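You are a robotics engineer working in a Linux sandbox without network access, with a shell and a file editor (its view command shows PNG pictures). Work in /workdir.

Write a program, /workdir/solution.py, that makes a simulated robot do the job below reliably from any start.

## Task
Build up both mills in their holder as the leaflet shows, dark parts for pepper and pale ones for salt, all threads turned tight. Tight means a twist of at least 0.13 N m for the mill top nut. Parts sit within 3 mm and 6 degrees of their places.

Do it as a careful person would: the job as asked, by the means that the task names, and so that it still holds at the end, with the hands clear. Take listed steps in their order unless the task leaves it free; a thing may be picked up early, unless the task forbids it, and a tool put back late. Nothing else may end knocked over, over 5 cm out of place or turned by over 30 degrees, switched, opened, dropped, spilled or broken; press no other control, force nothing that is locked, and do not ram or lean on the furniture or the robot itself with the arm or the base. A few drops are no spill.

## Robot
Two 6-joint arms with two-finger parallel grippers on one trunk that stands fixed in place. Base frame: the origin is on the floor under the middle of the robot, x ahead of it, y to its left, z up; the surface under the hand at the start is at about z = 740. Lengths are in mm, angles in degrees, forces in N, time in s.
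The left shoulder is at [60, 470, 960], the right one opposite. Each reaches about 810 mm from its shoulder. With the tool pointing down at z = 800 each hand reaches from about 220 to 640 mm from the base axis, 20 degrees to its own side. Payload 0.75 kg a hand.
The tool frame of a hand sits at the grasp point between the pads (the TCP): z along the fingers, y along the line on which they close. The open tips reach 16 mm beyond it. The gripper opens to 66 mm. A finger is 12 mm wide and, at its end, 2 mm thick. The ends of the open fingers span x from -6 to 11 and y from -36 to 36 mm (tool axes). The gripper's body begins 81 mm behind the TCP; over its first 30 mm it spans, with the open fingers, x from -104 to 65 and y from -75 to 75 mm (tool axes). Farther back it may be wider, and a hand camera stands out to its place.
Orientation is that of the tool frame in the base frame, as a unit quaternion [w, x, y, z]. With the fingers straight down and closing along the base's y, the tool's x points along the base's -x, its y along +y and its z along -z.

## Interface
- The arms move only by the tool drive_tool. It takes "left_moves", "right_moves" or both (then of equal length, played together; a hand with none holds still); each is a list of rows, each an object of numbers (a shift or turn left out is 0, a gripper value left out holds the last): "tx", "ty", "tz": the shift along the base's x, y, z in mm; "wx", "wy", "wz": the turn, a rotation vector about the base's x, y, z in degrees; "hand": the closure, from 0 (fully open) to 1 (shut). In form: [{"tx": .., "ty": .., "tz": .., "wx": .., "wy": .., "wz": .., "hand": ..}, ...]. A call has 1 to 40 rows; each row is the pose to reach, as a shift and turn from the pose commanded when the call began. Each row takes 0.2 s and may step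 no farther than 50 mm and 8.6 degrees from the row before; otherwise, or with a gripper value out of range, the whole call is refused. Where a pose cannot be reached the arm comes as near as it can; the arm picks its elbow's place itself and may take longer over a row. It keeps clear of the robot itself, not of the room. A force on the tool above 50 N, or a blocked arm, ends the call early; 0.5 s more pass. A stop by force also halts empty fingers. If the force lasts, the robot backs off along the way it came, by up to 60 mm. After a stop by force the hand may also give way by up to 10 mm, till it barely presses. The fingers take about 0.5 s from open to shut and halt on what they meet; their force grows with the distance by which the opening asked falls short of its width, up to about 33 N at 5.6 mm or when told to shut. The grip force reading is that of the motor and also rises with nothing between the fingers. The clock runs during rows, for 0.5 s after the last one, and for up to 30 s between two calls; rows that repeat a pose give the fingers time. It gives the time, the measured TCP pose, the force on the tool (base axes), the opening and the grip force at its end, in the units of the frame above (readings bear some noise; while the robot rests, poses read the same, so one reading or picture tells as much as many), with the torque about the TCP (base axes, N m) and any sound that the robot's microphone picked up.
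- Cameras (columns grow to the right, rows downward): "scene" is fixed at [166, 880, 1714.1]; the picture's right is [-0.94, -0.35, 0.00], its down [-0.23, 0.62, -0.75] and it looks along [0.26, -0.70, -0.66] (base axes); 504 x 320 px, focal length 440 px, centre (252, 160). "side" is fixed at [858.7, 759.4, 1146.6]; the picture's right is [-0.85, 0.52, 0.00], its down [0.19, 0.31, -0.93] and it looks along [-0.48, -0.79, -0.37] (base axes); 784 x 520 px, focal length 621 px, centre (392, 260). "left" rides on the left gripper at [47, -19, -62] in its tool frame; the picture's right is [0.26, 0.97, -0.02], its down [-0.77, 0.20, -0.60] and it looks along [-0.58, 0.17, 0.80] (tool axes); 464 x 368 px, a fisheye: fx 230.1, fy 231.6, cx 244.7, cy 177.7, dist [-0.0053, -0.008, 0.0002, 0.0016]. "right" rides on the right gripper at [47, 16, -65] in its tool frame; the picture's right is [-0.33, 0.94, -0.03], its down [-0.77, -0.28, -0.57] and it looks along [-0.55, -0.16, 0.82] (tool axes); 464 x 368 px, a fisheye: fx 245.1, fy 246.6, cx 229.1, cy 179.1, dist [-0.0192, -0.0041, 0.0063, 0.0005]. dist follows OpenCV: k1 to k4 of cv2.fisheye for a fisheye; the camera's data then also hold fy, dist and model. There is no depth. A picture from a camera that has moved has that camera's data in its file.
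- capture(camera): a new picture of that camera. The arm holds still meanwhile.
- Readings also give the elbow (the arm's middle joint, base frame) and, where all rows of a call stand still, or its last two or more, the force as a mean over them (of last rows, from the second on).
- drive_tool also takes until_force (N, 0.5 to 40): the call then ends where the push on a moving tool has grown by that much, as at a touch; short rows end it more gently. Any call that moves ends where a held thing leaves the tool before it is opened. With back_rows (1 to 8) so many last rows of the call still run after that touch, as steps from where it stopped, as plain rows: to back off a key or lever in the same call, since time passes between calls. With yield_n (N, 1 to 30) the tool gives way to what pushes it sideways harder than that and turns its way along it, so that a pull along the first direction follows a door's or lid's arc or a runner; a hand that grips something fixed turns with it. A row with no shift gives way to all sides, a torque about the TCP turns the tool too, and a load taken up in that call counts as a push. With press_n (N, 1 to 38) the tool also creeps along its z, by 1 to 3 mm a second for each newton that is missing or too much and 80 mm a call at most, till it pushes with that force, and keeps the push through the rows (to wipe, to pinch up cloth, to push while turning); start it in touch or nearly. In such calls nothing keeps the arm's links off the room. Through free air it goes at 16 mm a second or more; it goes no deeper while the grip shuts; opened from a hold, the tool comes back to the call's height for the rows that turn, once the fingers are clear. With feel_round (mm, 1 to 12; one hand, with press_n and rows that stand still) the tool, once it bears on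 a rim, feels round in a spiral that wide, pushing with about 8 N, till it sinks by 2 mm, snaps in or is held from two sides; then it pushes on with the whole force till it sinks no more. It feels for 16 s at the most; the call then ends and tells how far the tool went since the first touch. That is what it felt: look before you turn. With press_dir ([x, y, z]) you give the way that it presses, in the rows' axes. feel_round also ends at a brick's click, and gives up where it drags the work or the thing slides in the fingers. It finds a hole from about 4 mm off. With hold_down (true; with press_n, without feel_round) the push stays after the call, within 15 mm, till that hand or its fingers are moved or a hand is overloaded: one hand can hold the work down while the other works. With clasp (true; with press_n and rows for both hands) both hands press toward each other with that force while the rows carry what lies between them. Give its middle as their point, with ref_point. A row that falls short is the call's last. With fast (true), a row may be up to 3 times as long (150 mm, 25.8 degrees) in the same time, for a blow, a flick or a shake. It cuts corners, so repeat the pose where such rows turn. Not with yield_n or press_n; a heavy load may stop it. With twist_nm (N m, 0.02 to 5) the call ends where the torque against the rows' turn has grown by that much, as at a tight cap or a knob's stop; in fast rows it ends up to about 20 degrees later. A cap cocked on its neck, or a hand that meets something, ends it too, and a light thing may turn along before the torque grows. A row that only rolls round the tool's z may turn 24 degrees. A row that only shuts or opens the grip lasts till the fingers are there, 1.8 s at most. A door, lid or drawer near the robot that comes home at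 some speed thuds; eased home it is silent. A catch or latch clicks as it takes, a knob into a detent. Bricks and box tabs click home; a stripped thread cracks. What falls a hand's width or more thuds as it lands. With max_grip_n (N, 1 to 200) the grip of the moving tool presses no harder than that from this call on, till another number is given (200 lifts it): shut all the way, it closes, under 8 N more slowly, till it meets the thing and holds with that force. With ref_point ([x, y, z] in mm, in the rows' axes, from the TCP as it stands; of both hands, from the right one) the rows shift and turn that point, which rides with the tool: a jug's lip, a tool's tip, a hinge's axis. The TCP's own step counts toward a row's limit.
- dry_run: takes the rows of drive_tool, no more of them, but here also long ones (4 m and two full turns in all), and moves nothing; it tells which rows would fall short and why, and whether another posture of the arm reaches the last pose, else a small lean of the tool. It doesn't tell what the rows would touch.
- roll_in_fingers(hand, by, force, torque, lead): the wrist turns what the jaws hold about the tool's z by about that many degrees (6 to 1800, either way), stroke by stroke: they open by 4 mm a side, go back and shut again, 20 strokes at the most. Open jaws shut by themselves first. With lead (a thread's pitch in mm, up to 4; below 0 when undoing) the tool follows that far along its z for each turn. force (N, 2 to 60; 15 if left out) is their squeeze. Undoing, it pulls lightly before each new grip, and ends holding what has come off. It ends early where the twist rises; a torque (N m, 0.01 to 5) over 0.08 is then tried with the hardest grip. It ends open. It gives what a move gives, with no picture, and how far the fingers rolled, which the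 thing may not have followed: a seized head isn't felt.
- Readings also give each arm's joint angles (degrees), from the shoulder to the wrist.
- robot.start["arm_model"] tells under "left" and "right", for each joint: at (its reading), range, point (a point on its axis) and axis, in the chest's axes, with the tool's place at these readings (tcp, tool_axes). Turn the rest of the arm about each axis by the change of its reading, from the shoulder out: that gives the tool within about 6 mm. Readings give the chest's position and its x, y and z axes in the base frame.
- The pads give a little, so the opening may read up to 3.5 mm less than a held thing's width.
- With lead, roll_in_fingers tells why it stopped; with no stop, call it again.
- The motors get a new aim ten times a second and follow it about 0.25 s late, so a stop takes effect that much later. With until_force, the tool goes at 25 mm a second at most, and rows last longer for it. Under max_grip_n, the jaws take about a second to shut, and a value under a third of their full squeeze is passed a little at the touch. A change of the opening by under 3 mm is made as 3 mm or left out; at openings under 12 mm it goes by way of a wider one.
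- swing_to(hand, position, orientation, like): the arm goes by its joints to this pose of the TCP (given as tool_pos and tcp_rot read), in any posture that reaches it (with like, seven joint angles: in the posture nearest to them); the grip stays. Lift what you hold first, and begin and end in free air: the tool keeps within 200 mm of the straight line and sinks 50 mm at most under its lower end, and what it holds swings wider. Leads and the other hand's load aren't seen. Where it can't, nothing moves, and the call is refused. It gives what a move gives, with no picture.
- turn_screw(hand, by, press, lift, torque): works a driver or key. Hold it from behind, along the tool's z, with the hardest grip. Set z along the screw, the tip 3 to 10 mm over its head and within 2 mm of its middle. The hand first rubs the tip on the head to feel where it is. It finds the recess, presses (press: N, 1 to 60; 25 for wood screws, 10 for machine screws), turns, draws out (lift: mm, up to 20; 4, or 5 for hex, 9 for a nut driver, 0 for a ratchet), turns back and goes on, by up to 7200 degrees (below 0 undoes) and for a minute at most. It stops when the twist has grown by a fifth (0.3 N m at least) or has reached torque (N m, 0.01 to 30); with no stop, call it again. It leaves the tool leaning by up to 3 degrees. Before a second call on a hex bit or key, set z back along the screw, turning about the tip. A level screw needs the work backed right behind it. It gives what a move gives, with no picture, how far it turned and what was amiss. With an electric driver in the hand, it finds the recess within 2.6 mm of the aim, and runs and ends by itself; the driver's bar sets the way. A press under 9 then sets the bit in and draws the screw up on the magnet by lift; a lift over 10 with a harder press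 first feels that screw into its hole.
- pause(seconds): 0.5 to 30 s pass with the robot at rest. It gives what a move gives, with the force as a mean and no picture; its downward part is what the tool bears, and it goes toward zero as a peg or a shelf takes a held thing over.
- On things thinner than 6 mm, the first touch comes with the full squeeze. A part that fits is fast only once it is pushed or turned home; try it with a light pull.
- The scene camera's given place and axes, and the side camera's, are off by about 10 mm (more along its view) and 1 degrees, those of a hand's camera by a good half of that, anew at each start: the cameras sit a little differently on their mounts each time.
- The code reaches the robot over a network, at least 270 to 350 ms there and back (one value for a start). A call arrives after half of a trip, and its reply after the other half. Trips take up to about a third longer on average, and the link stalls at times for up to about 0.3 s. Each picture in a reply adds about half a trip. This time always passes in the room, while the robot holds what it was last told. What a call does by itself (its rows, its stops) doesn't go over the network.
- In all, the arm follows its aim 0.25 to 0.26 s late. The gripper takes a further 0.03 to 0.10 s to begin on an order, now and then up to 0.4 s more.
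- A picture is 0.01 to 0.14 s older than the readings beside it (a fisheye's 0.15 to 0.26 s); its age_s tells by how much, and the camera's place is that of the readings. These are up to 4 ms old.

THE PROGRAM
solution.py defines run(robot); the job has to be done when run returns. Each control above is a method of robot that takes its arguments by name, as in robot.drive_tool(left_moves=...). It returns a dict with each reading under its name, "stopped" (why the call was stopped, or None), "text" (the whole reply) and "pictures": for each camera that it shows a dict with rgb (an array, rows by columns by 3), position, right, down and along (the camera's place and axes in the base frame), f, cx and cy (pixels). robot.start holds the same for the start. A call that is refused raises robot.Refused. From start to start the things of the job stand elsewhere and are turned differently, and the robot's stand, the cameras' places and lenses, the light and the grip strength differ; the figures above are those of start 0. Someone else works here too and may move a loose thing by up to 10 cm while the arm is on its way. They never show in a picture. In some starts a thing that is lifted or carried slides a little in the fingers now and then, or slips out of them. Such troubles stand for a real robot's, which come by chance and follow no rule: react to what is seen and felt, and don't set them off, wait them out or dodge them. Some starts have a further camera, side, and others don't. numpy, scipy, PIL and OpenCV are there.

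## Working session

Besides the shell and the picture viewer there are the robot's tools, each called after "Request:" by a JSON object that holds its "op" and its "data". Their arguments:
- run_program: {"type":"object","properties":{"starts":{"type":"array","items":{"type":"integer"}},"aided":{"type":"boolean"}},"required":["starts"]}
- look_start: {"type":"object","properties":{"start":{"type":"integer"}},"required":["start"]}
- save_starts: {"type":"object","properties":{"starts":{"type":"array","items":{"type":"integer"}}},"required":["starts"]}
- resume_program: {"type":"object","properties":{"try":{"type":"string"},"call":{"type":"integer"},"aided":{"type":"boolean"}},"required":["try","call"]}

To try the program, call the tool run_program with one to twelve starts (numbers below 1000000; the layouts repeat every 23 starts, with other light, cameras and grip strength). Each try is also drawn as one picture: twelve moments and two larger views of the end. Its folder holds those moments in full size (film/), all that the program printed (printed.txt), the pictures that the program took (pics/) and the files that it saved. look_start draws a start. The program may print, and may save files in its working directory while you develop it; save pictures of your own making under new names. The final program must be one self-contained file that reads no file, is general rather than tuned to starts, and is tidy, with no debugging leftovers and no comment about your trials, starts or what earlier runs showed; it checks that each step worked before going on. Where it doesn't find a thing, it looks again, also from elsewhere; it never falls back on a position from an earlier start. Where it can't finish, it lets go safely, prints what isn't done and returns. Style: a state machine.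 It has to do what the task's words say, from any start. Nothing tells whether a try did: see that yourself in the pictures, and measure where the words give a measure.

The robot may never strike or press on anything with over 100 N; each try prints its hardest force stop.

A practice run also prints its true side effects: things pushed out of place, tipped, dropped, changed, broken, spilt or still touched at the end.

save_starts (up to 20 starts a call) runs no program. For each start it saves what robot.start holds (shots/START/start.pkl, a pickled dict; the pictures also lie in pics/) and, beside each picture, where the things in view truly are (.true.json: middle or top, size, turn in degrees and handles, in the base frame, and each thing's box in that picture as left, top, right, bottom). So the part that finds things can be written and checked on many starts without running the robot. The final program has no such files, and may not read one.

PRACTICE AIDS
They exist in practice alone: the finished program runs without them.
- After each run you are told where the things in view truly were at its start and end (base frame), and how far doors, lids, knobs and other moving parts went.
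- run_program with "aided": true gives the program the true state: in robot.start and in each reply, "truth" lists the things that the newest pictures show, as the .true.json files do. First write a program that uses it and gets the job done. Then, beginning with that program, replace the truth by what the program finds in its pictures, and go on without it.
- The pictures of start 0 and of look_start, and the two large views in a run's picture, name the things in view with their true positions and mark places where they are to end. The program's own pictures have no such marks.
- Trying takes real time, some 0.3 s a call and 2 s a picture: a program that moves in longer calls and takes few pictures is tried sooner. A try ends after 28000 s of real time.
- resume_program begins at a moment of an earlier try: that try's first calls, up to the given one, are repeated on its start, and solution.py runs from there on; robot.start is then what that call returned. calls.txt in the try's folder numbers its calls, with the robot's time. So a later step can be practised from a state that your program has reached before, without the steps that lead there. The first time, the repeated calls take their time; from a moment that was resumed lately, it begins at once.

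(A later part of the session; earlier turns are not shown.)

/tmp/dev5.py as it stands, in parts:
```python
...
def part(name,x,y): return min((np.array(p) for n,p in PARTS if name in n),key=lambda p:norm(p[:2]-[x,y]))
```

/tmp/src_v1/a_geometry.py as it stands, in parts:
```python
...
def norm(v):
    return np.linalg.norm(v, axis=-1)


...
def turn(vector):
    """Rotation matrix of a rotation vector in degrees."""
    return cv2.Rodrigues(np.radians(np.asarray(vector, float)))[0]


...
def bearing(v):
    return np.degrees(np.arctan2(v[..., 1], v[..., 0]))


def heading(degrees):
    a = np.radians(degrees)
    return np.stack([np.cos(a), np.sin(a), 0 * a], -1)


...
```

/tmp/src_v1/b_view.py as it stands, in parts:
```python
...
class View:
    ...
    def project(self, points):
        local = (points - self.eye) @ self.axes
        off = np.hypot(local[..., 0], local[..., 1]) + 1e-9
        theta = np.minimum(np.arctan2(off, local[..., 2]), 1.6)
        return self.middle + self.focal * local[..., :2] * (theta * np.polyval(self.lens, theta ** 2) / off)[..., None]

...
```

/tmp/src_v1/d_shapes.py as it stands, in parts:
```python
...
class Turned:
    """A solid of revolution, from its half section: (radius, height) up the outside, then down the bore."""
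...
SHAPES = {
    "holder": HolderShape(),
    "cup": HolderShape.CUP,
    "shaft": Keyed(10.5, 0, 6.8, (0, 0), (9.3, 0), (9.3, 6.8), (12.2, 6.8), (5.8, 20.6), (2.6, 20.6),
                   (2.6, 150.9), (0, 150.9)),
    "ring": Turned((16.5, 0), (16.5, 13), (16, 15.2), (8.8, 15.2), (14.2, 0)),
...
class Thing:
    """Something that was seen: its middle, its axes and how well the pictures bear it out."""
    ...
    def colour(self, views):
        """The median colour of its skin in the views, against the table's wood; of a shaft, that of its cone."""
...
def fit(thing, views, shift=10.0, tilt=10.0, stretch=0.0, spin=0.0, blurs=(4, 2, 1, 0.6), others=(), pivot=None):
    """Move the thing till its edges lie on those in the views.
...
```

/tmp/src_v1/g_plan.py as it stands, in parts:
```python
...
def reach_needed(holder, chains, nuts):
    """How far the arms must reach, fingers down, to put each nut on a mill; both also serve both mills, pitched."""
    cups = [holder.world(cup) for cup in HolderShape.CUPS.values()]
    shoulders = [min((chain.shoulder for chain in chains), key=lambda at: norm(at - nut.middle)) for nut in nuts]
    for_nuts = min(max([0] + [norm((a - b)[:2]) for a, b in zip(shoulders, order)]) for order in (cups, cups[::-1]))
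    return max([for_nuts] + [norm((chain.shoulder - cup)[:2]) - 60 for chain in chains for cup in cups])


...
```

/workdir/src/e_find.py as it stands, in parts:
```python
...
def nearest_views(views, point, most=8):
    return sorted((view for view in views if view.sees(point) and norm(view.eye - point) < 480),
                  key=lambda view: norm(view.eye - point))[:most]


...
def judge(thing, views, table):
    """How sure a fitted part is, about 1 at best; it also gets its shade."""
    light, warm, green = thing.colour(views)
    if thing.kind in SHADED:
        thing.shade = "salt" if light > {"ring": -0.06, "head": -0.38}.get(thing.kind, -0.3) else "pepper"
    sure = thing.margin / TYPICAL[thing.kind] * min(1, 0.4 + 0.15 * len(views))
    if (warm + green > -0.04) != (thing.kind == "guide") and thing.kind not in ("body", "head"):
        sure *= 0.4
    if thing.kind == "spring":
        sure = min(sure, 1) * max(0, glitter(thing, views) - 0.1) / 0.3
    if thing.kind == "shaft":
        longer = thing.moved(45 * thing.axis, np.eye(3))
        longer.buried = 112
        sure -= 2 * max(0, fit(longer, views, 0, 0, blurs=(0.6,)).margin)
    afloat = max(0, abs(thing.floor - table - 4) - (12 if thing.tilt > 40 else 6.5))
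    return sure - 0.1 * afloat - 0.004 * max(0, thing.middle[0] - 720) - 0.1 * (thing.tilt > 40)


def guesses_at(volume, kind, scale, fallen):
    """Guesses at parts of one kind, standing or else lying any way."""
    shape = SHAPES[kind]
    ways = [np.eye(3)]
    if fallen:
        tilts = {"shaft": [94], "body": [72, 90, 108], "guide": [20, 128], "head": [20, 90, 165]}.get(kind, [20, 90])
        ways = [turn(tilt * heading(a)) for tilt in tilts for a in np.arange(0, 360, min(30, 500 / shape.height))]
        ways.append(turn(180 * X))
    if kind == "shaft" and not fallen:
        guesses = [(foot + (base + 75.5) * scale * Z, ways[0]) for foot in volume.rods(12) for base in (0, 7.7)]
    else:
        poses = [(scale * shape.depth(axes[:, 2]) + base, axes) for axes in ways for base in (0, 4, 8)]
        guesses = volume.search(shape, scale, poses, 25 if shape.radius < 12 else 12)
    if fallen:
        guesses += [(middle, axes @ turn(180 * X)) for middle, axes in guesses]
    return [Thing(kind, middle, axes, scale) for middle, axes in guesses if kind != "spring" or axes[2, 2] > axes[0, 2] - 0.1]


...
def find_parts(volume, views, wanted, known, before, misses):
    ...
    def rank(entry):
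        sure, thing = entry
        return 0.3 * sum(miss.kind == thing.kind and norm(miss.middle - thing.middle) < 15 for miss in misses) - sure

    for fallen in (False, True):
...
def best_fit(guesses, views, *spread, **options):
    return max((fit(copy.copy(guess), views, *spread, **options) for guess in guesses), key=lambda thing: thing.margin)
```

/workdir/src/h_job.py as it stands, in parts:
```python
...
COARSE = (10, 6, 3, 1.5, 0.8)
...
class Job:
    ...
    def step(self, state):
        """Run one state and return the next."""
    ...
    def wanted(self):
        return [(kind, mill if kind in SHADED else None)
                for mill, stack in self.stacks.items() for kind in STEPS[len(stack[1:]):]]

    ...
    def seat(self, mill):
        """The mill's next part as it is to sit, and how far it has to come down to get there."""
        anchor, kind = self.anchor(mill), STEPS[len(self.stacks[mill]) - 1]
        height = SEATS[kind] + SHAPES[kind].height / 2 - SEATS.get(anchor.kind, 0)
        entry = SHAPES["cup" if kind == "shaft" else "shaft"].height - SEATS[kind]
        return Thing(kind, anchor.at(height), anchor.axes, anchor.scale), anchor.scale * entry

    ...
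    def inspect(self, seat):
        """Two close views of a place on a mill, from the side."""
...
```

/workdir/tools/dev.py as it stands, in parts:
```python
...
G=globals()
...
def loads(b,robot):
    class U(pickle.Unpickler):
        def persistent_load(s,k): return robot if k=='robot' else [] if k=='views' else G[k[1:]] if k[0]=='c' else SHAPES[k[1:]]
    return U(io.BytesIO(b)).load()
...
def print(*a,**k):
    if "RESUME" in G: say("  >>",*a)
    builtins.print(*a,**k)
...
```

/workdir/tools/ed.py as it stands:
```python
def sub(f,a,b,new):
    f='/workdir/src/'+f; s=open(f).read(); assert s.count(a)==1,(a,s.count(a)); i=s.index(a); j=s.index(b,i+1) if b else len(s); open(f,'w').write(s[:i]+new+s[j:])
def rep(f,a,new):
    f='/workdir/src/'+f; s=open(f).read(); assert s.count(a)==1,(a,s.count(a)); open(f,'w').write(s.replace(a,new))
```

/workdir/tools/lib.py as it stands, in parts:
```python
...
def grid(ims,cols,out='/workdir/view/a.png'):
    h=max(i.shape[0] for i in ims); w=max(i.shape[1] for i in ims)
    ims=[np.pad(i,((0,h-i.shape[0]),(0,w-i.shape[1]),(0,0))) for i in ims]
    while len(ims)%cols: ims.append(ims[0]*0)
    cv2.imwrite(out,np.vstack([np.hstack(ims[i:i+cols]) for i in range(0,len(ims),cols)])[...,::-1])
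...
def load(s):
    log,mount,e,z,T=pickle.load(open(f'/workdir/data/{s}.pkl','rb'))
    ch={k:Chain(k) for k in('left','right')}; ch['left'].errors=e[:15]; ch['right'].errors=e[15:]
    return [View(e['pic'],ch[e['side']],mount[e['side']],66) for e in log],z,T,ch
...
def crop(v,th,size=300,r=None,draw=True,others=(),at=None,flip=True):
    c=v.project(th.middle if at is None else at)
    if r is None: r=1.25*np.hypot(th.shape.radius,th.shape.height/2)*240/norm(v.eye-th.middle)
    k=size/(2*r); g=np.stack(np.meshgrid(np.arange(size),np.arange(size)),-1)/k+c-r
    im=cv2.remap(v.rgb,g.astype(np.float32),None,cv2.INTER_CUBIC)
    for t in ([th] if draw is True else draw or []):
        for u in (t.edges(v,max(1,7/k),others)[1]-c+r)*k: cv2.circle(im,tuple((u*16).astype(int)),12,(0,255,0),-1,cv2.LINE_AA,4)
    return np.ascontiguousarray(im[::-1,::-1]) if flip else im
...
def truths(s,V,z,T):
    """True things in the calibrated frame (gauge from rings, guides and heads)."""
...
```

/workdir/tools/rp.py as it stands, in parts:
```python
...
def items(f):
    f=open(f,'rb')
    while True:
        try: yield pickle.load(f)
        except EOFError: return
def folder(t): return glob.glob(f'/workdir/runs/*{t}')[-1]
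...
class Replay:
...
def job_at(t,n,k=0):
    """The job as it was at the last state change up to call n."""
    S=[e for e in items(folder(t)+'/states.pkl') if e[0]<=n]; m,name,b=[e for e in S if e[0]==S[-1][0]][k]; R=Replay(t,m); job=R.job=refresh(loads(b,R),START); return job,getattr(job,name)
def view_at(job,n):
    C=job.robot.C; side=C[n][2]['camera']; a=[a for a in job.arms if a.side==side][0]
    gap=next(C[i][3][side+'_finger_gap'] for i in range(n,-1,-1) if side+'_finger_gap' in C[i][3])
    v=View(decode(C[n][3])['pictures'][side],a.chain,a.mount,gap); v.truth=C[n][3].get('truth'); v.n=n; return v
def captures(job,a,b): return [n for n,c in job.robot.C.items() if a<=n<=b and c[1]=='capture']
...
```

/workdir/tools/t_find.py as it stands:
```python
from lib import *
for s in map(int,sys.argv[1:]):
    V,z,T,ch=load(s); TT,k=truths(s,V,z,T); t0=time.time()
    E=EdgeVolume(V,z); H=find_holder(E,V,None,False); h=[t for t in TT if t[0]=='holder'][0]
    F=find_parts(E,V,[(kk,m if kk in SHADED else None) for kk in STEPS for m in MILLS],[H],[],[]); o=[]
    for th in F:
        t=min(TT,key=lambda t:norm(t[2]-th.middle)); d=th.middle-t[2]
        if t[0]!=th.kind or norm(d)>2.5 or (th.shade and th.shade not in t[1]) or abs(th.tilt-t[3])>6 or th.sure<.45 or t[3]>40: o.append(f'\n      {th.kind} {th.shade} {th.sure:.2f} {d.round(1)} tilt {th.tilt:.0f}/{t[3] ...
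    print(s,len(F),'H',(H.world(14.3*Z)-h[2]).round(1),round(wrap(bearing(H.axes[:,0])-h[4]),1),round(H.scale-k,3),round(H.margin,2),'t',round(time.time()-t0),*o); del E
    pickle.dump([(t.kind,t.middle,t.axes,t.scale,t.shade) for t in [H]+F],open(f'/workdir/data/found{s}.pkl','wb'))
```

```bash
cd /workdir/tools && cat rp.py lib.py t_plan.py | head -230; ls ../runs* 2>/dev/null | tail -30; df -h /workdir | tail -1
```

```text
# replay of recorded tries, and a kinematic stand-in for the robot
from lib import *
import lib
exec(open('/workdir/tools/dev.py').read(),lib.__dict__); from lib import *
def items(f):
    f=open(f,'rb')
    while True:
        try: yield pickle.load(f)
        except EOFError: return
def folder(t): return glob.glob(f'/workdir/runs/*{t}')[-1]
def decode(r):
    if r.get('pictures'): r={**r,'pictures':{k:{**p,'rgb':cv2.imdecode(p['rgb'],1)} for k,p in r['pictures'].items()}}
    return r
START=decode(next(items(folder('021_start5')+'/calls.pkl'))[3])
class Replay:
    class Refused(Exception): pass
    def __init__(s,t,n=0,upto=1e9):
        s.C={c[0]:c for c in items(folder(t)+'/calls.pkl')}; s.n=n; s.start=decode(s.C[min(s.C)][3]); s.upto=upto; s.st=None; s.pic={}
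    def __getattr__(s,name):
        def call(**kw):
            s.n+=1
            if s.n in s.C and s.n<=s.upto and s.C[s.n][1]==name: return decode(s.C[s.n][3])
            s.upto=0; job=s.job; r={'stopped':'torque grew' if 'twist_nm' in kw and job.strokes>1 else None,'text':''}
            for a in job.arms:
                p,A=a.chain.forward(a.q); gap=a.gap
                if a.side+'_moves' in kw:
                    p,A=a.chain.forward(a.command); rows=kw[a.side+'_moves']; m=rows[-1]; v=np.array([[x[k] for k in('tx','ty','tz','wx','wy','wz')] for x in rows])
                    assert norm(np.diff(np.r_[v[:1]*0,v],axis=0)[:,:3]).max()<50
                    c=a.chain.inverse(p+v[-1,:3],turn(v[-1,3:])@A); p,A=a.chain.forward(np.clip(a.q,c+a.lag(c)[1],c+a.lag(c)[0]))
                    if 'hand' in m: gap=(job.grip.width-.7 if job.wanted() else 47) if m['hand']==1 else 44 if m['hand']==0 and not v.any() else 66-66*m['hand']
                if kw.get('hand')==a.side: p,A=a.chain.forward(a.command)
                x,y,z,w=Rotation.from_matrix(A).as_quat(); r.update({a.side+'_moment':[0,0,.3],a.side+'_tool_pos':p,a.side+'_tcp_rot':[w,x,y,z],a.side+'_finger_gap':gap})
                if kw.get('camera')==a.side:
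                    pic=START['pictures'][a.side]; B=A@a.mount[1]
                    r['pictures']={a.side:{**pic,'position':p+A@a.mount[0],'right':B[:,0],'down':B[:,1],'along':B[:,2]}}
            return r
        return call
def job_at(t,n,k=0):
    """The job as it was at the last state change up to call n."""
    S=[e for e in items(folder(t)+'/states.pkl') if e[0]<=n]; m,name,b=[e for e in S if e[0]==S[-1][0]][k]; R=Replay(t,m); job=R.job=refresh(loads(b,R),START); return job,getattr(job,name)
def view_at(job,n):
    C=job.robot.C; side=C[n][2]['camera']; a=[a for a in job.arms if a.side==side][0]
    gap=next(C[i][3][side+'_finger_gap'] for i in range(n,-1,-1) if side+'_finger_gap' in C[i][3])
    v=View(decode(C[n][3])['pictures'][side],a.chain,a.mount,gap); v.truth=C[n][3].get('truth'); v.n=n; return v
def captures(job,a,b): return [n for n,c in job.robot.C.items() if a<=n<=b and c[1]=='capture']
def moves(t):
    """(n, side, commands of the rows, q before, q after) of all drive calls."""
    S={e[0]:e[2] for e in items(folder(t)+'/states.pkl')}; out=[]; cmd={}; q={}
    for n,name,kw,r in items(folder(t)+'/calls.pkl'):
        for side in('left','right'):
            ch=Chain(side)
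            if side+'_tool_pos' not in r: continue
            q1=ch.inverse(*read_pose(r,side))
            if name=='swing_to' and kw['hand']==side: cmd[side]=np.delete(kw['like'],2)
            if side+'_moves' in kw:
                p,A=ch.forward(cmd[side]); cs=np.array([cmd[side]]+[ch.inverse(p+[m['tx'],m['ty'],m['tz']],turn([m['wx'],m['wy'],m['wz']])@A) for m in kw[side+'_moves']]); cmd[side]=cs[-1]; out.append((n,side,cs,q[side],q1))
            q[side]=q1
        if n in S: cmd={a.side:a.command for a in loads(S[n],None).arms}
    return out
if __name__=='__main__':
    job,state=job_at(sys.argv[1],int(sys.argv[2])); real=lib.fit
    if len(sys.argv)>3: job.robot.upto=int(sys.argv[3])
    if len(sys.argv)>4: exec(sys.argv[4])
    def fake(th,views,*a,**k):
        if job.robot.upto: return real(th,views,*a,**k)
        real(copy.copy(th),views,*a,**k); th.margin=.5; return th
    lib.fit=fake; o=[]
    try:
        while state and len(o)<150: o.append(state.__name__); state=job.step(state) if hasattr(job,'step') else state()
    finally: print(*o,job.robot.n)
# loads the program's source parts into this namespace
import glob,pickle,sys,os,time,json
for _f in sorted(glob.glob('/workdir/src/*.py')): exec(compile(open(_f).read(),_f,'exec'))
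np.set_printoptions(precision=2,suppress=True,linewidth=200)
def grid(ims,cols,out='/workdir/view/a.png'):
    h=max(i.shape[0] for i in ims); w=max(i.shape[1] for i in ims)
    ims=[np.pad(i,((0,h-i.shape[0]),(0,w-i.shape[1]),(0,0))) for i in ims]
    while len(ims)%cols: ims.append(ims[0]*0)
    cv2.imwrite(out,np.vstack([np.hstack(ims[i:i+cols]) for i in range(0,len(ims),cols)])[...,::-1])
def label(i,t):
    i=np.ascontiguousarray(i); cv2.putText(i,str(t),(3,12),0,.42,(0,0,0),3); cv2.putText(i,str(t),(3,12),0,.42,(255,255,0),1); return i
def load(s):
    log,mount,e,z,T=pickle.load(open(f'/workdir/data/{s}.pkl','rb'))
    ch={k:Chain(k) for k in('left','right')}; ch['left'].errors=e[:15]; ch['right'].errors=e[15:]
    return [View(e['pic'],ch[e['side']],mount[e['side']],66) for e in log],z,T,ch
def have(): return sorted(int(os.path.basename(f)[:-4]) for f in glob.glob('/workdir/data/[0-9]*.pkl'))
def crop(v,th,size=300,r=None,draw=True,others=(),at=None,flip=True):
    c=v.project(th.middle if at is None else at)
    if r is None: r=1.25*np.hypot(th.shape.radius,th.shape.height/2)*240/norm(v.eye-th.middle)
    k=size/(2*r); g=np.stack(np.meshgrid(np.arange(size),np.arange(size)),-1)/k+c-r
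    im=cv2.remap(v.rgb,g.astype(np.float32),None,cv2.INTER_CUBIC)
    for t in ([th] if draw is True else draw or []):
        for u in (t.edges(v,max(1,7/k),others)[1]-c+r)*k: cv2.circle(im,tuple((u*16).astype(int)),12,(0,255,0),-1,cv2.LINE_AA,4)
    return np.ascontiguousarray(im[::-1,::-1]) if flip else im
def kind_of(n): return next((k for k in('guide','shaft','spring','ring','body','head','nut','holder') if k in n),None)
def truths(s,V,z,T):
    """True things in the calibrated frame (gauge from rings, guides and heads)."""
    f=f'/workdir/data/true{s}.pkl'
    k=[u for u in T if 'holder' in u['name']][0]['size'][0]/200
    if not os.path.exists(f):
        A=[];b=[]
        for t in T:
            if kind_of(t['name']) in('ring','guide','head') and t.get('tilt',0)<3:
                th=Thing(kind_of(t['name']),t['centre'],np.eye(3),k); fit(th,[v for v in V if v.sees(th.middle) and norm(v.eye-th.middle)<420],10,0,blurs=(8,5,3,2,1,.6)); d=th.middle-t['centre']; x,y,_=t['centre']
                if th.margin>.22: A+=[[1,0,0,-y,x],[0,1,0,x,y],[0,0,1,0,0]]; b+=list(d)
        from scipy.optimize import least_squares
        pickle.dump(least_squares(lambda g:np.array(A)@g-b,np.zeros(5),loss='soft_l1',x_scale='jac').x,open(f,'wb'))
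    g=pickle.load(open(f,'rb')); out=[]
    for t in T:
        x,y,_=t['centre']; c=t['centre']+np.array([[1,0,0,-y,x],[0,1,0,x,y],[0,0,1,0,0]])@g
        if kind_of(t['name']) and not any(norm(c-o[2])<4 for o in out): out.append((kind_of(t['name']),t['name'],c,t.get('tilt',0),t['yaw']))
    return out,k
def rz_map(pairs,rs,zs,hexa=False,px=3):
    """Mean edge strength of level rings (r, z over the base) for (thing, views) pairs."""
    tot=np.zeros((len(zs),len(rs))); cnt=tot+1e-6
    if hexa: c=heading(np.arange(30,360,60)); ring,tan=along_lines(c,np.roll(c,1,0),.13)
    else: ring=heading(np.arange(0,360,7.5)); tan=np.cross(Z,ring)
    for th,views in pairs:
        for v in views:
            L=ring*rs[:,None,None]+Z*(zs-th.shape.height/2)[:,None,None,None]; P=th.world(L); uv=v.project(P); n=unit(v.project(P+.1*tan@th.axes.T)-uv)[...,::-1]*[1,-1]
            a,b=v.edge_strength(uv,n); s=np.maximum(a-1.5*b,0); w=v.sees(P); a1=v.edge_strength(uv+n,n)[0]; a2=v.edge_strength(uv-n,n)[0]
            tot+=(w*s/(s+4)*np.clip((a-np.maximum(a1,a2))/(a+1)*5,0,1)).sum(-1); cnt+=w.sum(-1)
    m=np.float32(tot/cnt); pk=np.argwhere((m==cv2.dilate(m,np.ones((9,9))))&(m>.35*m.max())); pk=sorted(pk,key=lambda p:-m[tuple(p)])[:8]
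    print([(round(float(rs[j]),1),round(float(zs[i]),1),round(float(m[i,j]),2)) for i,j in pk])
    im=cv2.resize(cv2.applyColorMap(np.uint8(m/m.max()*255),cv2.COLORMAP_INFERNO)[...,::-1].copy(),None,fx=px,fy=px,interpolation=0)
    sec=(th.shape.section+[0,th.shape.height/2]-[rs[0],zs[0]])/(rs[1]-rs[0])*px+px/2
    cv2.polylines(im,[sec.astype(np.int32)],True,(0,255,0)); return im[::-1]
def closeups():
    V,z,T,ch=load(5); mount={v.chain.side:v.mount for v in V}; W={}
    for e in pickle.load(open('/workdir/runs/013_start5/log.pkl','rb')): W.setdefault((e['tag'],e['side']),[]).append(View(e['pic'],ch[e['side']],mount[e['side']],66))
    return V,W,z
# planner-only run of the job on true layouts: t_plan.py [-x] starts
from rp import *
def make(s,rnd,hard=False):
    class R: start=START
    job=Job(R); job.random=rnd
    T=json.load(open(f'/workdir/data/layout{s}.json')); h=T[0]; k=h['size'][0]/200; job.table=h['foot_top_z'][0]
    job.take_holder(Thing('holder',[*h['centre'][:2],job.table],turn(h['yaw']*Z),k)); B=[]
    F=pickle.load(open(f'/workdir/data/found{s}.pkl','rb')) if os.path.exists(f'/workdir/data/found{s}.pkl') else []
    for t in T[1:]:
        if kind_of(t['name']):
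            th=Thing(kind_of(t['name']),t['centre'],turn(rnd.uniform(0,360)*Z)@turn(t.get('tilt',0)*Y),k); th.shade=next((m for m in MILLS if m in t['name']),None)
            for f in F:
                if f[0]==th.kind and norm(f[1]-th.middle)<20 and th.tilt>40: th.axes=f[2]
            if hard and rnd.random()<.3:
                th.axes=turn(rnd.uniform(0,360)*Z)@turn(rnd.choice({'shaft':[94],'spring':[90],'guide':[128,180]}.get(th.kind,[90,180]))*Y); th.middle[2]+=job.table+4-th.floor
            job.loose.append(th)
        elif 'board' in t['name']: B.append(np.array([(x,y,0) for x in range(-112,113,8) for y in range(-112,113,8)])@turn(t['yaw']*Z).T+[*t['centre'][:2],job.table+4])
    job.boards=np.concatenate(B); job.fixtures=np.zeros((0,3)); return job
if __name__=='__main__':
  hard='-x' in sys.argv
  for s in [int(a) for a in sys.argv[1:] if a!='-x']:
    job=make(s,np.random.default_rng(s),hard); o=[]; t0=time.time(); state=job.choose
    try:
      while True:
        n=state.__name__; job.visits[n]+=1
        if n=='tow':
            room=job.room(job.built()); tr=tow_tracks(room,job.arms,job.holder,job.boards,[p for p in job.loose if p.kind=='nut'],job.random); arm,poses=hold_by_cup(room,job.arms,tr)
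            job.origin=job.origin or job.holder; p,A=poses[0]; job.take_holder(job.holder.moved(-p@A,A.T).moved(*poses[-1])); o.append(f'tow{job.holder.middle[:2].round()}'); state=job.choose
        elif n=='pick':
            p=job.part; job.loose.remove(p); o.append(f'{p.kind[:2]}{job.grip.pitch}'+(f'L{p.tilt:.0f}' if p.tilt>40 else '')+(f'>A{job.spot.tilt:.0f}' if job.spot else ''))
            if job.spot:
                job.visits['put_aside']+=1; job.spot.shade=p.shade; job.loose.append(job.spot)
                if job.spot.tilt<40: job.spot.axes=np.eye(3); job.spot.middle[2]+=job.table-job.spot.floor
            else: job.stacks[job.mill].append(job.seat(job.mill)[0]); job.visits.clear()
            state=job.choose
        elif n in('put_back','finish'): break
        else: state=state()
    except Trouble as e: o.append(f'FAIL {e} {job.part.middle if job.part else ""}')
    print(s,round(time.time()-t0),*o,flush=True)
012_start13
012_start16
012_start17
012_start19
012_start2
012_start3
012_start5
012_start7
012_start8
013_start5
014_start5
015_start5
016_start5
017_start5
018_start5
019_start5
020_start5
021_start5
022_start5
023_start5
024_start5
025_start5
026_start5
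027_start5
028_start5
029_start5
030_start0
030_start1
030_start2
030_start3
/dev/vda        252G  2.9G   79G   4% /
```

```bash
cd /workdir/tools && ./py <<'E'
job,state=job_at('030_start2',66); job.robot.upto=0
print(state.__name__,dict(job.visits),job.holder.middle,bearing(job.holder.axes[:,0]),[p.middle for p in job.loose if p.kind=='nut'])
def fake(th,views,*a,**k): th.margin=.5; return th
lib.fit=fake; lib.coils=lib.glitter=lambda *a:.5
for i in range(5):
    n=state.__name__; state=job.step(state)
    print(n,job.holder.middle,bearing(job.holder.axes[:,0]),reach_needed(job.holder,[a.chain for a in job.arms],[p for p in job.loose if p.kind=='nut']),dict(job.visits))
E
grep -v '^   ' ../runs/030_start2/dev.txt | head -12
```

```text
choose {'start': 1, 'survey': 1} [512.1 -49.6 748.1] 132.68931797101655 [array([588.5, 229.8, 764.7]), array([ 443.5, -249. ,  766.4])]
choose [512.1 -49.6 748.1] 132.68931797101655 683.0624074066602 {'start': 1, 'survey': 1, 'choose': 1}
tow [369.1  11.6 748.1] 73.31044827567393 563.1140710362833 {'start': 1, 'survey': 1, 'choose': 1, 'tow': 1}
choose [369.1  11.6 748.1] 73.31044827567393 563.1140710362833 {'start': 1, 'survey': 1, 'choose': 2, 'tow': 1}
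pick [369.1  11.6 748.1] 73.31044827567393 563.1140710362833 {'start': 1, 'survey': 1, 'choose': 2, 'tow': 1, 'pick': 1, 'aim': 0}
lift [369.1  11.6 748.1] 73.31044827567393 563.1140710362833 {'start': 1, 'survey': 1, 'choose': 2, 'tow': 1, 'pick': 1, 'aim': 0, 'lift': 1}
0 0s start 0
4 4s survey 0
66 127s choose 0
66 127s tow 0
83 178s choose 0
83 178s pick 0 right pepper shaft pepper [ 602.6 -204.1  834.8] pitch 42 h 42 
94 191s lift 0
96 195s aim 0 gap 4.8
100 204s lower 0
112 219s check 0
116 222s choose 1
116 222s pick 1 left salt shaft salt [613.5 161.3 834.4] pitch 42 h 42 
```

```bash
cd /workdir/tools && ./py <<'E'
job,state=job_at('030_start2',66); job.robot.upto=0
def fake(th,views,*a,**k): th.margin=.5; return th
lib.fit=fake; lib.coils=lib.glitter=lambda *a:.5
for i in range(130):
    n=state.__name__; state=job.step(state)
    if n in('choose','rearrange') and len(job.wanted())<3: print(n,job.holder.middle,bearing(job.holder.axes[:,0]),job.mill,job.part.kind,job.part.middle,[s[0].middle for s in job.stacks.values()],state.__name__)
    if not state: break
E
```

```text
choose [369.1  11.6 748.1] 73.31044827567393 pepper nut [ 443.5 -249.   766.4] [array([348.1, -38.6, 770.2]), array([379.2,  65.1, 770.2])] pick
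pepper nut: tight at 0.30 N m
choose [402.1 -31.7 748.1] 13.31044827567394 salt nut [588.5 229.8 764.7] [array([348.1, -38.6, 770.2]), array([453.5, -13.7, 770.2])] rearrange
rearrange [402.1 -31.7 748.1] 13.31044827567394 salt nut [588.5 229.8 764.7] [array([348.1, -38.6, 770.2]), array([453.5, -13.7, 770.2])] pick
choose [402.1 -31.7 748.1] 13.31044827567394 salt nut [341.7 224.1 755.9] [array([348.1, -38.6, 770.2]), array([453.5, -13.7, 770.2])] rearrange
rearrange [402.1 -31.7 748.1] 13.31044827567394 salt nut [341.7 224.1 755.9] [array([348.1, -38.6, 770.2]), array([453.5, -13.7, 770.2])] pick
choose [402.1 -31.7 748.1] 13.31044827567394 salt nut [351.3 212.2 755.9] [array([348.1, -38.6, 770.2]), array([453.5, -13.7, 770.2])] rearrange
rearrange [402.1 -31.7 748.1] 13.31044827567394 salt nut [351.3 212.2 755.9] [array([348.1, -38.6, 770.2]), array([453.5, -13.7, 770.2])] pick
choose [402.1 -31.7 748.1] 13.31044827567394 salt nut [346.7 208.  755.8] [array([348.1, -38.6, 770.2]), array([453.5, -13.7, 770.2])] rearrange
rearrange [402.1 -31.7 748.1] 13.31044827567394 salt nut [346.7 208.  755.8] [array([348.1, -38.6, 770.2]), array([453.5, -13.7, 770.2])] pick
choose [402.1 -31.7 748.1] 13.31044827567394 salt nut [349.1 189.  755.9] [array([348.1, -38.6, 770.2]), array([453.5, -13.7, 770.2])] rearrange
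rearrange [402.1 -31.7 748.1] 13.31044827567394 salt nut [349.1 189.  755.9] [array([348.1, -38.6, 770.2]), array([453.5, -13.7, 770.2])] pick
```

```bash
cd /workdir/tools && ./py <<'E'
import collections
R=collections.defaultdict(list)
for s in (0,1,2,3):
    t=f'030_start{s}'
    S=[e for e in items(folder(t)+'/states.pkl') if e[1]=='pick']
    Rp=Replay(t)
    for n,name,b in S:
        job=loads(b,Rp); c=captures(job,n,n+12)[:2]; V=[view_at(job,i) for i in c]
        p=job.part; f=copy.copy(p); f.axes=p.axes@turn(180*X)
        a=fit(copy.copy(p),V,(3,3,2),4,blurs=COARSE); b=fit(f,V,(3,3,2),4,blurs=COARSE)
        R[p.kind].append(f'{(p.shade or " ")[0]}{a.margin:.2f}/{b.margin:.2f}({b.middle[2]-a.middle[2]:.0f})')
for k,v in R.items(): print(k,*v)
E
```

```text
shaft s0.29/0.16(-0) p0.43/0.38(0) s0.30/0.18(-0) p0.55/0.45(-0) p0.26/0.15(0) s0.52/0.43(-0) s0.31/0.28(1) p0.25/0.24(0)
ring s0.38/0.25(-0) p0.58/0.27(0) s0.46/0.29(-1) p0.55/0.23(-1) p0.57/0.32(0) s0.36/0.31(0) s0.30/0.20(1) p0.42/0.31(-1) p0.53/0.34(-1)
spring  0.18/0.18(0)  0.31/0.31(-0)  0.24/0.23(-0)  0.26/0.26(-0)  0.23/0.23(0)  0.18/0.19(0)  0.26/0.26(0)  0.25/0.25(-0)
body p0.48/0.25(0) s0.43/0.29(-1) s0.41/0.27(1) p0.39/0.30(-1) s0.42/0.24(1) p0.22/0.19(-2)
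guide  0.41/0.26(-4)  0.49/0.37(-7)  0.35/0.32(-7)  0.39/0.35(-8)  0.43/0.29(-6)  0.45/0.34(-8)
head s0.53/0.32(-7) p0.61/0.25(-7) p0.54/0.21(-5) s0.35/0.23(-7) s0.53/0.25(-5) p0.45/0.20(-5)
nut  0.36/0.10(-2)  0.51/0.21(1)  0.35/0.06(0)  0.33/0.09(0)  0.33/0.07(-1)  0.40/0.06(-1)  0.48/0.15(-1)
```

```bash
cd /workdir/tools && python3 - <<'E'
from ed import *
import inspect,ed
print(inspect.getsource(ed))
E
```

```text
def sub(f,a,b,new):
    f='/workdir/src/'+f; s=open(f).read(); assert s.count(a)==1,(a,s.count(a)); i=s.index(a); j=s.index(b,i+1) if b else len(s); open(f,'w').write(s[:i]+new+s[j:])
def rep(f,a,new):
    f='/workdir/src/'+f; s=open(f).read(); assert s.count(a)==1,(a,s.count(a)); open(f,'w').write(s.replace(a,new))
```

```bash
cd /workdir/tools && python3 - <<'E'
from ed import *
sub('e_find.py','    afloat = max(0, abs(thing.floor','    if kind == "shaft" and not fallen:','''    afloat = max(0, abs(thing.floor - table - 4) - (12 if 40 < thing.tilt < 150 else 6.5))
    return sure - 0.1 * afloat - 0.004 * max(0, thing.middle[0] - 720) - 0.1 * (thing.tilt > 40) - 0.15 * (thing.tilt > 150)


def ways_to_lie(kind):
    """The axes that a part may have when it has fallen over."""
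    tilts = {"shaft": [94], "body": [72, 90, 108], "guide": [20, 128], "head": [20, 90, 165], "nut": [45, 90, 125]}
    bearings = np.arange(0, 360, min(30, 500 / SHAPES[kind].height))
    return [turn(tilt * heading(a)) for tilt in tilts.get(kind, [20, 90]) for a in bearings] + [turn(180 * X)]


def guesses_at(volume, kind, scale, fallen):
    """Guesses at parts of one kind, standing or else lying any way."""
    shape, ways = SHAPES[kind], ways_to_lie(kind) if fallen else [np.eye(3)]
''')
rep('e_find.py','''        return 0.3 * sum(miss.kind == thing.kind and norm(miss.middle - thing.middle) < 15 for miss in misses) - sure
''','''        missed = sum(miss.kind == thing.kind and norm(miss.middle - thing.middle) < 15 for miss in misses)
        return 0.3 * missed - sure * (0.6 if thing.kind == "nut" else 1)  # a nut's outline also fits into larger parts
''')
E
export OMP_NUM_THREADS=1; (python3 t_find.py 8 17 10 > /tmp/f1 &  python3 t_find.py 19 13 7 >/tmp/f2; wait); cat /tmp/f1 /tmp/f2
```

```text
8 14 H [ 0.4 -0.8  1. ] -0.5 -0.004 0.26 t 33 
      body salt 1.44 [-0.6  0.  -0.8] tilt 90/90 axis -14 salt mill body -104.0 
      nut None 0.35 [  3.2 121.9 -13.2] tilt 88/90 axis -9 salt mill body -104.0
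17 14 H [-0.4 -0.2  0.1] 0.1 -0.001 0.29 t 21 
      nut None 0.42 [-0.1 -0.6 -6. ] tilt 0/0 axis -128 mill top nut -93.0
10 14 H [-0.6  0.1 -1.3] 0.1 0.011 0.23 t 28 
      body salt 1.82 [-0.5 -0.4  0.2] tilt 91/90 axis -81 salt mill body -171.0 
      spring None 0.91 [-1.7 -0.8  1.7] tilt 0/0 axis -91 mill spring -95.0
19 14 H [-0.3  0.5 -0.8] -0.0 0.003 0.32 t 15 
      guide None 0.90 [ -0.1  -0.1 -10.6] tilt 180/0 axis -76 shaft guide 163.0 
      ring salt 0.77 [ 1.1  0.4 -0.9] tilt 0/14 axis 13 salt grinder ring -29.0
13 14 H [-0.8  1.2 -0.9] -0.7 0.007 0.28 t 30 
      body salt 1.48 [ 0.1 -0.9 -3.3] tilt 71/71 axis -4 salt mill body 86.0 
      shaft pepper 1.05 [-1.2  0.1  3.4] tilt 0/0 axis -155 pepper grinder shaft -160.0 
      spring None 0.80 [-0.4 -0.6 -2.4] tilt 0/0 axis -141 mill spring 59.0
7 14 H [ 0.  -0.7  0.5] -0.4 -0.002 0.35 t 29 
      body salt 1.55 [-0.1  0.6 -0.1] tilt 90/90 axis 138 salt mill body 49.0
```

```bash
cd /workdir/tools && ./py <<'E'
ims=[]
V,z,T,ch=load(8); TT,k=truths(8,V,z,T)
for t in TT:
    if t[0]=='nut': print(t,z,k)
print([ (t['name'],t['centre'],t.get('tilt'),t['size']) for t in T if 'nut' in t['name']])
t=[t for t in TT if t[0]=='nut' and t[3]>10][0]
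near=nearest_views(V,t[2]); print(len(near),[round(norm(v.eye-t[2])) for v in near])
R=[]
for tilt in (0,20,45,70,90,110,135,180):
    b=best_fit([Thing('nut',t[2],turn(tilt*heading(a)),k) for a in range(0,360,30)],near,3,8,blurs=(3,2,1.4,1,.6))
    print(tilt,round(b.tilt),round(bearing(b.axis)),(b.middle-t[2]).round(1),round(b.margin,2),round(judge(b,near,z),2),b.colour(near),b.floor-z); R.append(b)
b=max(R,key=lambda b:b.margin)
ims=[crop(v,b,200,r=18,draw=False) for v in near[:6]]+[crop(v,b,200,r=18) for v in near[:6]]
V,z,T,ch=load(19); TT,k=truths(19,V,z,T)
for t in TT:
  if t[0]=='guide':
    near=nearest_views(V,t[2])
    for A,dz in((np.eye(3),0),(turn(180*X),-10)):
        b=fit(Thing('guide',t[2]+dz*Z,A,k),near,2,0); print(t[2],b.tilt,b.margin,judge(b,near,z),b.floor-z)
grid(ims,6)
E
```

```text
('nut', 'mill top nut', array([539.4, 344.8, 753.1]), 0, 27.0) 743.7818233594858 1.02
('nut', 'mill top nut', array([ 541.8, -437.3,  756.1]), 83, -17.0) 743.7818233594858 1.02
[('mill top nut', [535.0, 348.0, 754.0], 0, [24.0, 24.0, 18.0]), ('mill top nut', [543.0, -433.0, 757.0], 83, [24.0, 24.0, 18.0])]
8 [282, 288, 295, 302, 325, 341, 392, 425]
0 6 -152 [ 0.9  0.5 -4.8] 0.13 0.36 [-0.4 -0.2 -0.1] -2.0533389609335018
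20 20 -177 [ 3.3  0.2 -3.8] 0.15 0.42 [-0.4 -0.2 -0.1] -2.120447547074832
45 41 86 [ 0.6  0.4 -7. ] 0.13 0.25 [-0.4 -0.2 -0.1] -5.737332705087056
70 70 -76 [ 1.6  2.4 -7.5] 0.12 0.23 [-0.4 -0.3 -0.1] -7.835564026872703
90 73 -94 [ 3.3  3.2 -8.4] 0.15 0.23 [-0.4 -0.3 -0.1] -8.786117760155207
110 104 53 [ 0.2 -1.6 -2.4] 0.09 0.16 [-0.3 -0.2 -0.1] -2.757885246861292
135 117 -143 [ 3.2  1.3 -2.5] 0.1 0.17 [-0.3 -0.3 -0.1] -2.605390472119211
180 170 -99 [ 1.9  1.5 -2.4] 0.08 -0.03 [-0.4 -0.2 -0.1] -0.11308693121179658
[660.6 401.  743.5] 0.00011459665254114654 0.15288696079397462 0.20384928105863287 0.7133228999059611
[660.6 401.  743.5] 179.99988540334746 0.13583072183763217 -0.7367420315227156 -9.178496606395584
[ 472.2 -236.5  750.5] 0.00011459665254114654 0.3240623548922905 1.0802078496409684 7.534446570000682
[ 472.2 -236.5  750.5] 179.99988540334746 0.36763256501509484 0.901767658258933 -3.236742251247165
```

View /workdir/view/a.png

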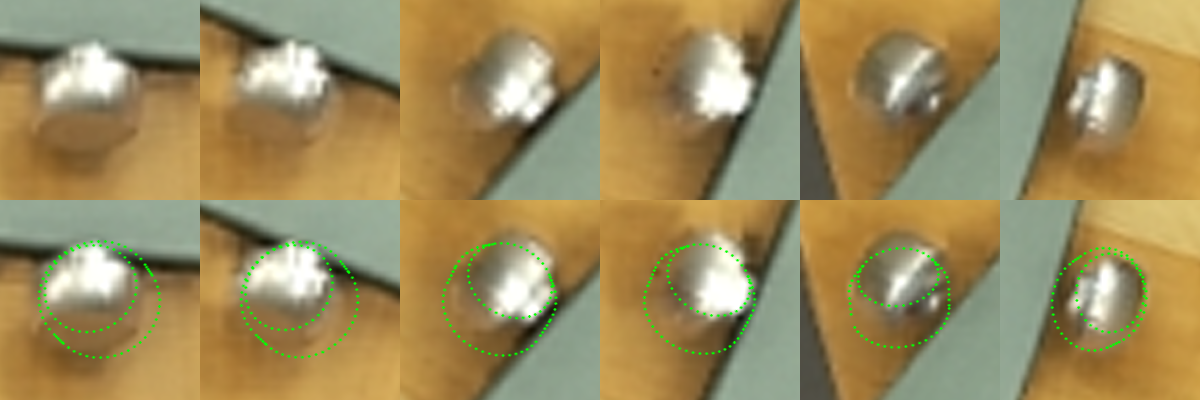

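```bash
cd /workdir/tools && ./py <<'E'
ims=[]
for s in (1,2,3):
    t=f'030_start{s}'; Rp=Replay(t)
    S=[e for e in items(folder(t)+'/states.pkl') if e[1] in('check','pick')]
    for n,name,b in S[-4:]:
        job=loads(b,Rp); c=captures(job,n,n+12)[:2]; V=[view_at(job,i) for i in c]
        p=job.part if name=='pick' else job.seat(job.mill)[0]
        a=fit(copy.copy(p),V,(3,3,2),1,blurs=COARSE)
        ims+=[crop(V[0],a,200,draw=False),crop(V[0],a,200)]
grid(ims,6)
E
```

```text
(no output)
```

View /workdir/view/a.png

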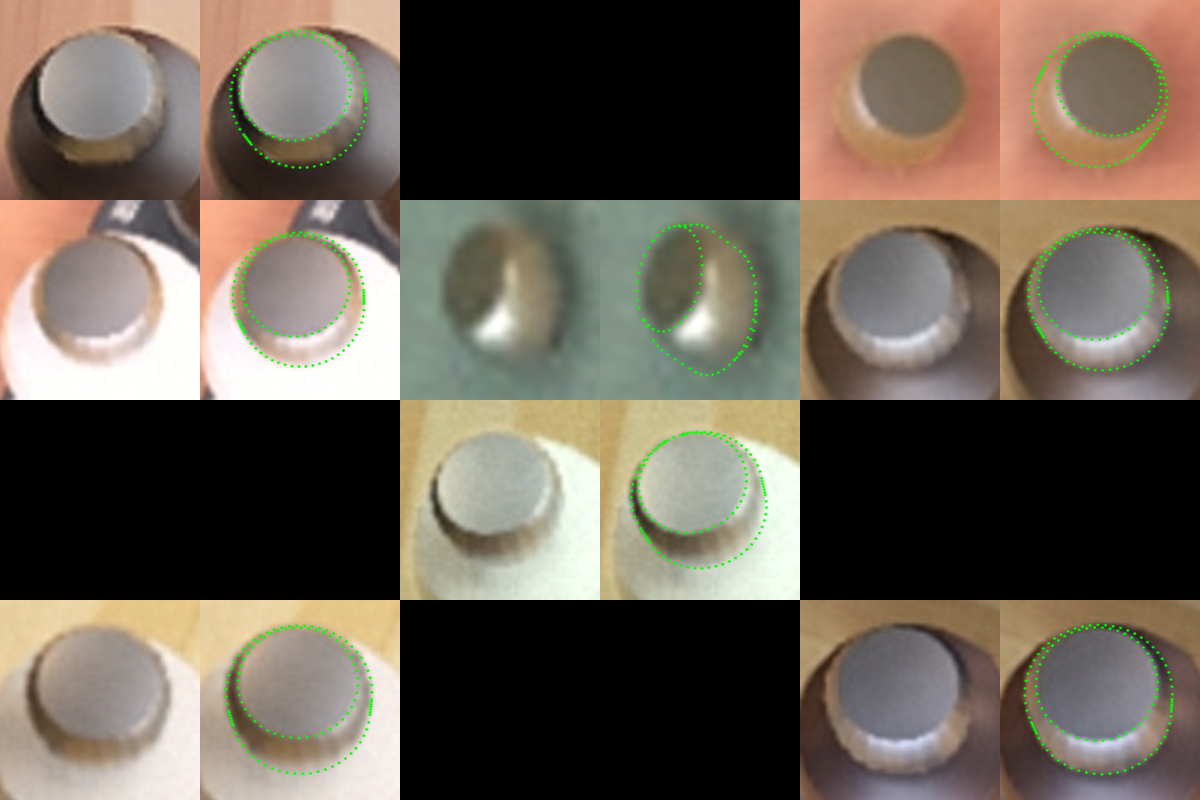

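```bash
cd /workdir/tools && diff /tmp/src_v1/h_job.py ../src/h_job.py | grep -n -A6 -B3 'aside = max' | head -40; ./py <<'E'
ims=[]
for s in (1,2,3):
    t=f'030_start{s}'; Rp=Replay(t)
    S=[e for e in items(folder(t)+'/states.pkl') if e[1] in('pick',)]
    for n,name,b in S[-2:]:
        job=loads(b,Rp); c=captures(job,n,n+12)[:3]; V=[view_at(job,i) for i in c]
        print(n,c,job.part.middle,[(v.tool-job.part.middle).round() for v in V],[v.project(job.part.middle).round() for v in V])
        ims+=[v.rgb[::2,::2] for v in V]
grid(ims,6)
E
```

```text
733 [733, 738, 740] [ 686.7 -414.5  755.2] [array([-411.,  383.,  221.]), array([-35.,  34.,  73.]), array([-19.,  -1.,  46.])] [array([ -20., -136.]), array([177., 116.]), array([224., 124.])]
757 [760, 762] [ 447.9 -423.8  755.4] [array([21., 32., 84.]), array([ 8.,  1., 51.])] [array([174., 122.]), array([216., 125.])]
621 [621, 625, 627] [ 443.5 -249.   766.4] [array([-153.,  278.,  185.]), array([-28.,  18.,  83.]), array([ 1., -0., 51.])] [array([427.,  99.]), array([200., 101.]), array([251., 113.])]
701 [701, 706, 708] [588.5 229.8 764.7] [array([-223., -276.,  223.]), array([-33.,   9.,  83.]), array([ 1., -2., 47.])] [array([  94., -127.]), array([168., 137.]), array([223., 169.])]
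735 [735, 738, 740] [481.  163.4 745.5] [array([-191., -225.,  186.]), array([-30.,  18.,  84.]), array([ 1., -1., 53.])] [array([ 402., -136.]), array([164.,  79.]), array([220., 117.])]
811 [811, 815, 817] [ 377.7 -459.3  738.7] [array([-43., 476., 229.]), array([-34.,   1.,  84.]), array([ 0.,  1., 51.])] [array([ 329., -184.]), array([180., 115.]), array([233., 126.])]
```

```bash
cd /workdir/tools && ./py <<'E'
D=[]
for s in (1,2,3):
    t=f'030_start{s}'; Rp=Replay(t)
    S=[e for e in items(folder(t)+'/states.pkl') if e[1] in('check','pick')]
    for n,name,b in S[-4:]:
        job=loads(b,Rp); c=captures(job,n+1,n+12)[:2]; V=[view_at(job,i) for i in c]
        p=job.part if name=='pick' else job.seat(job.mill)[0]
        if p.kind=='nut': D.append((fit(copy.copy(p),V,(3,3,2),0,blurs=COARSE),V))
V,z,T,ch=load(8); TT,k=truths(8,V,z,T)
t=[t for t in TT if t[0]=='nut' and t[3]>10][0]; near=nearest_views(V,t[2],6)
def shape(rn,hn,r1,h1,h2,r3,h3,rt): return Turned((rn,0),(rn,hn),(r1,h1),(11.8,h2),(r3,h3),(rt,17.6),(0,17.6),(0,10),(2.5,10),(2.5,0))
def score(x,show=False):
    sh=shape(*x); m=[];F=[]
    for p,W in D:
        q=copy.copy(p); q.shape=sh; F.append(fit(q,W,1,0,blurs=(2,1,.8))); m.append(q.margin)
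    q=copy.copy(L); q.shape=sh; fit(q,near,1.5,6,blurs=(1.4,1,.6))
    if show: print(np.round(m,2),q.margin,q.tilt,bearing(q.axis),q.middle-t[2]); return F,q
    return np.mean(m)+q.margin
x=np.array([4.5,3,9.5,6,11,11.2,14.5,9.5]); G=[]
for a in range(0,360,15):
    q=Thing('nut',t[2],turn(83*heading(a)),k); q.shape=shape(*x); G.append(q)
L=best_fit(G,near,1.5,5,blurs=(2,1.4,1,.6)); print(L.margin,L.tilt,bearing(L.axis))
best=score(x)
for step in (1,.5,.3):
  for rep in range(2):
    for i in range(8):
        for d in(step,-step):
            y=x.copy(); y[i]+=d; s=score(y)
            if s>best: best,x=s,y; break
  print(x,best)
F,q=score(x,True); print([round(p.margin,2) for p,_ in D])
grid([crop(v,q,200,r=18) for v in near]+[crop(W[0],f,200) for f,(p,W) in zip(F,D)][:12],6)
E
```

```text
0.12843161067539327 79.3811929172137 -93.81381799706482
[ 4.5  5.   9.5  6.  11.  11.2 14.5  9.5] 0.5427213877811335
[ 4.5  5.5  9.   5.5 11.  11.2 14.5  9.5] 0.5525825817302447
[ 4.5  5.8  9.   5.5 11.3 11.2 14.5  9.5] 0.553027833755071
[0.3 0.4 0.4 0.4 0.5 0.3 0.4 0.5 0.4 0.4 0.5 0.2] 0.17474747115863262 74.63819088998163 -94.80106835997589 [0.4 0.5 1.2]
[np.float64(0.28), np.float64(0.55), np.float64(0.31), np.float64(0.36), np.float64(0.37), np.float64(0.39), np.float64(0.34), np.float64(0.34), np.float64(0.4), np.float64(0.35), np.float64(0.46), np.float64(0.39)]
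```

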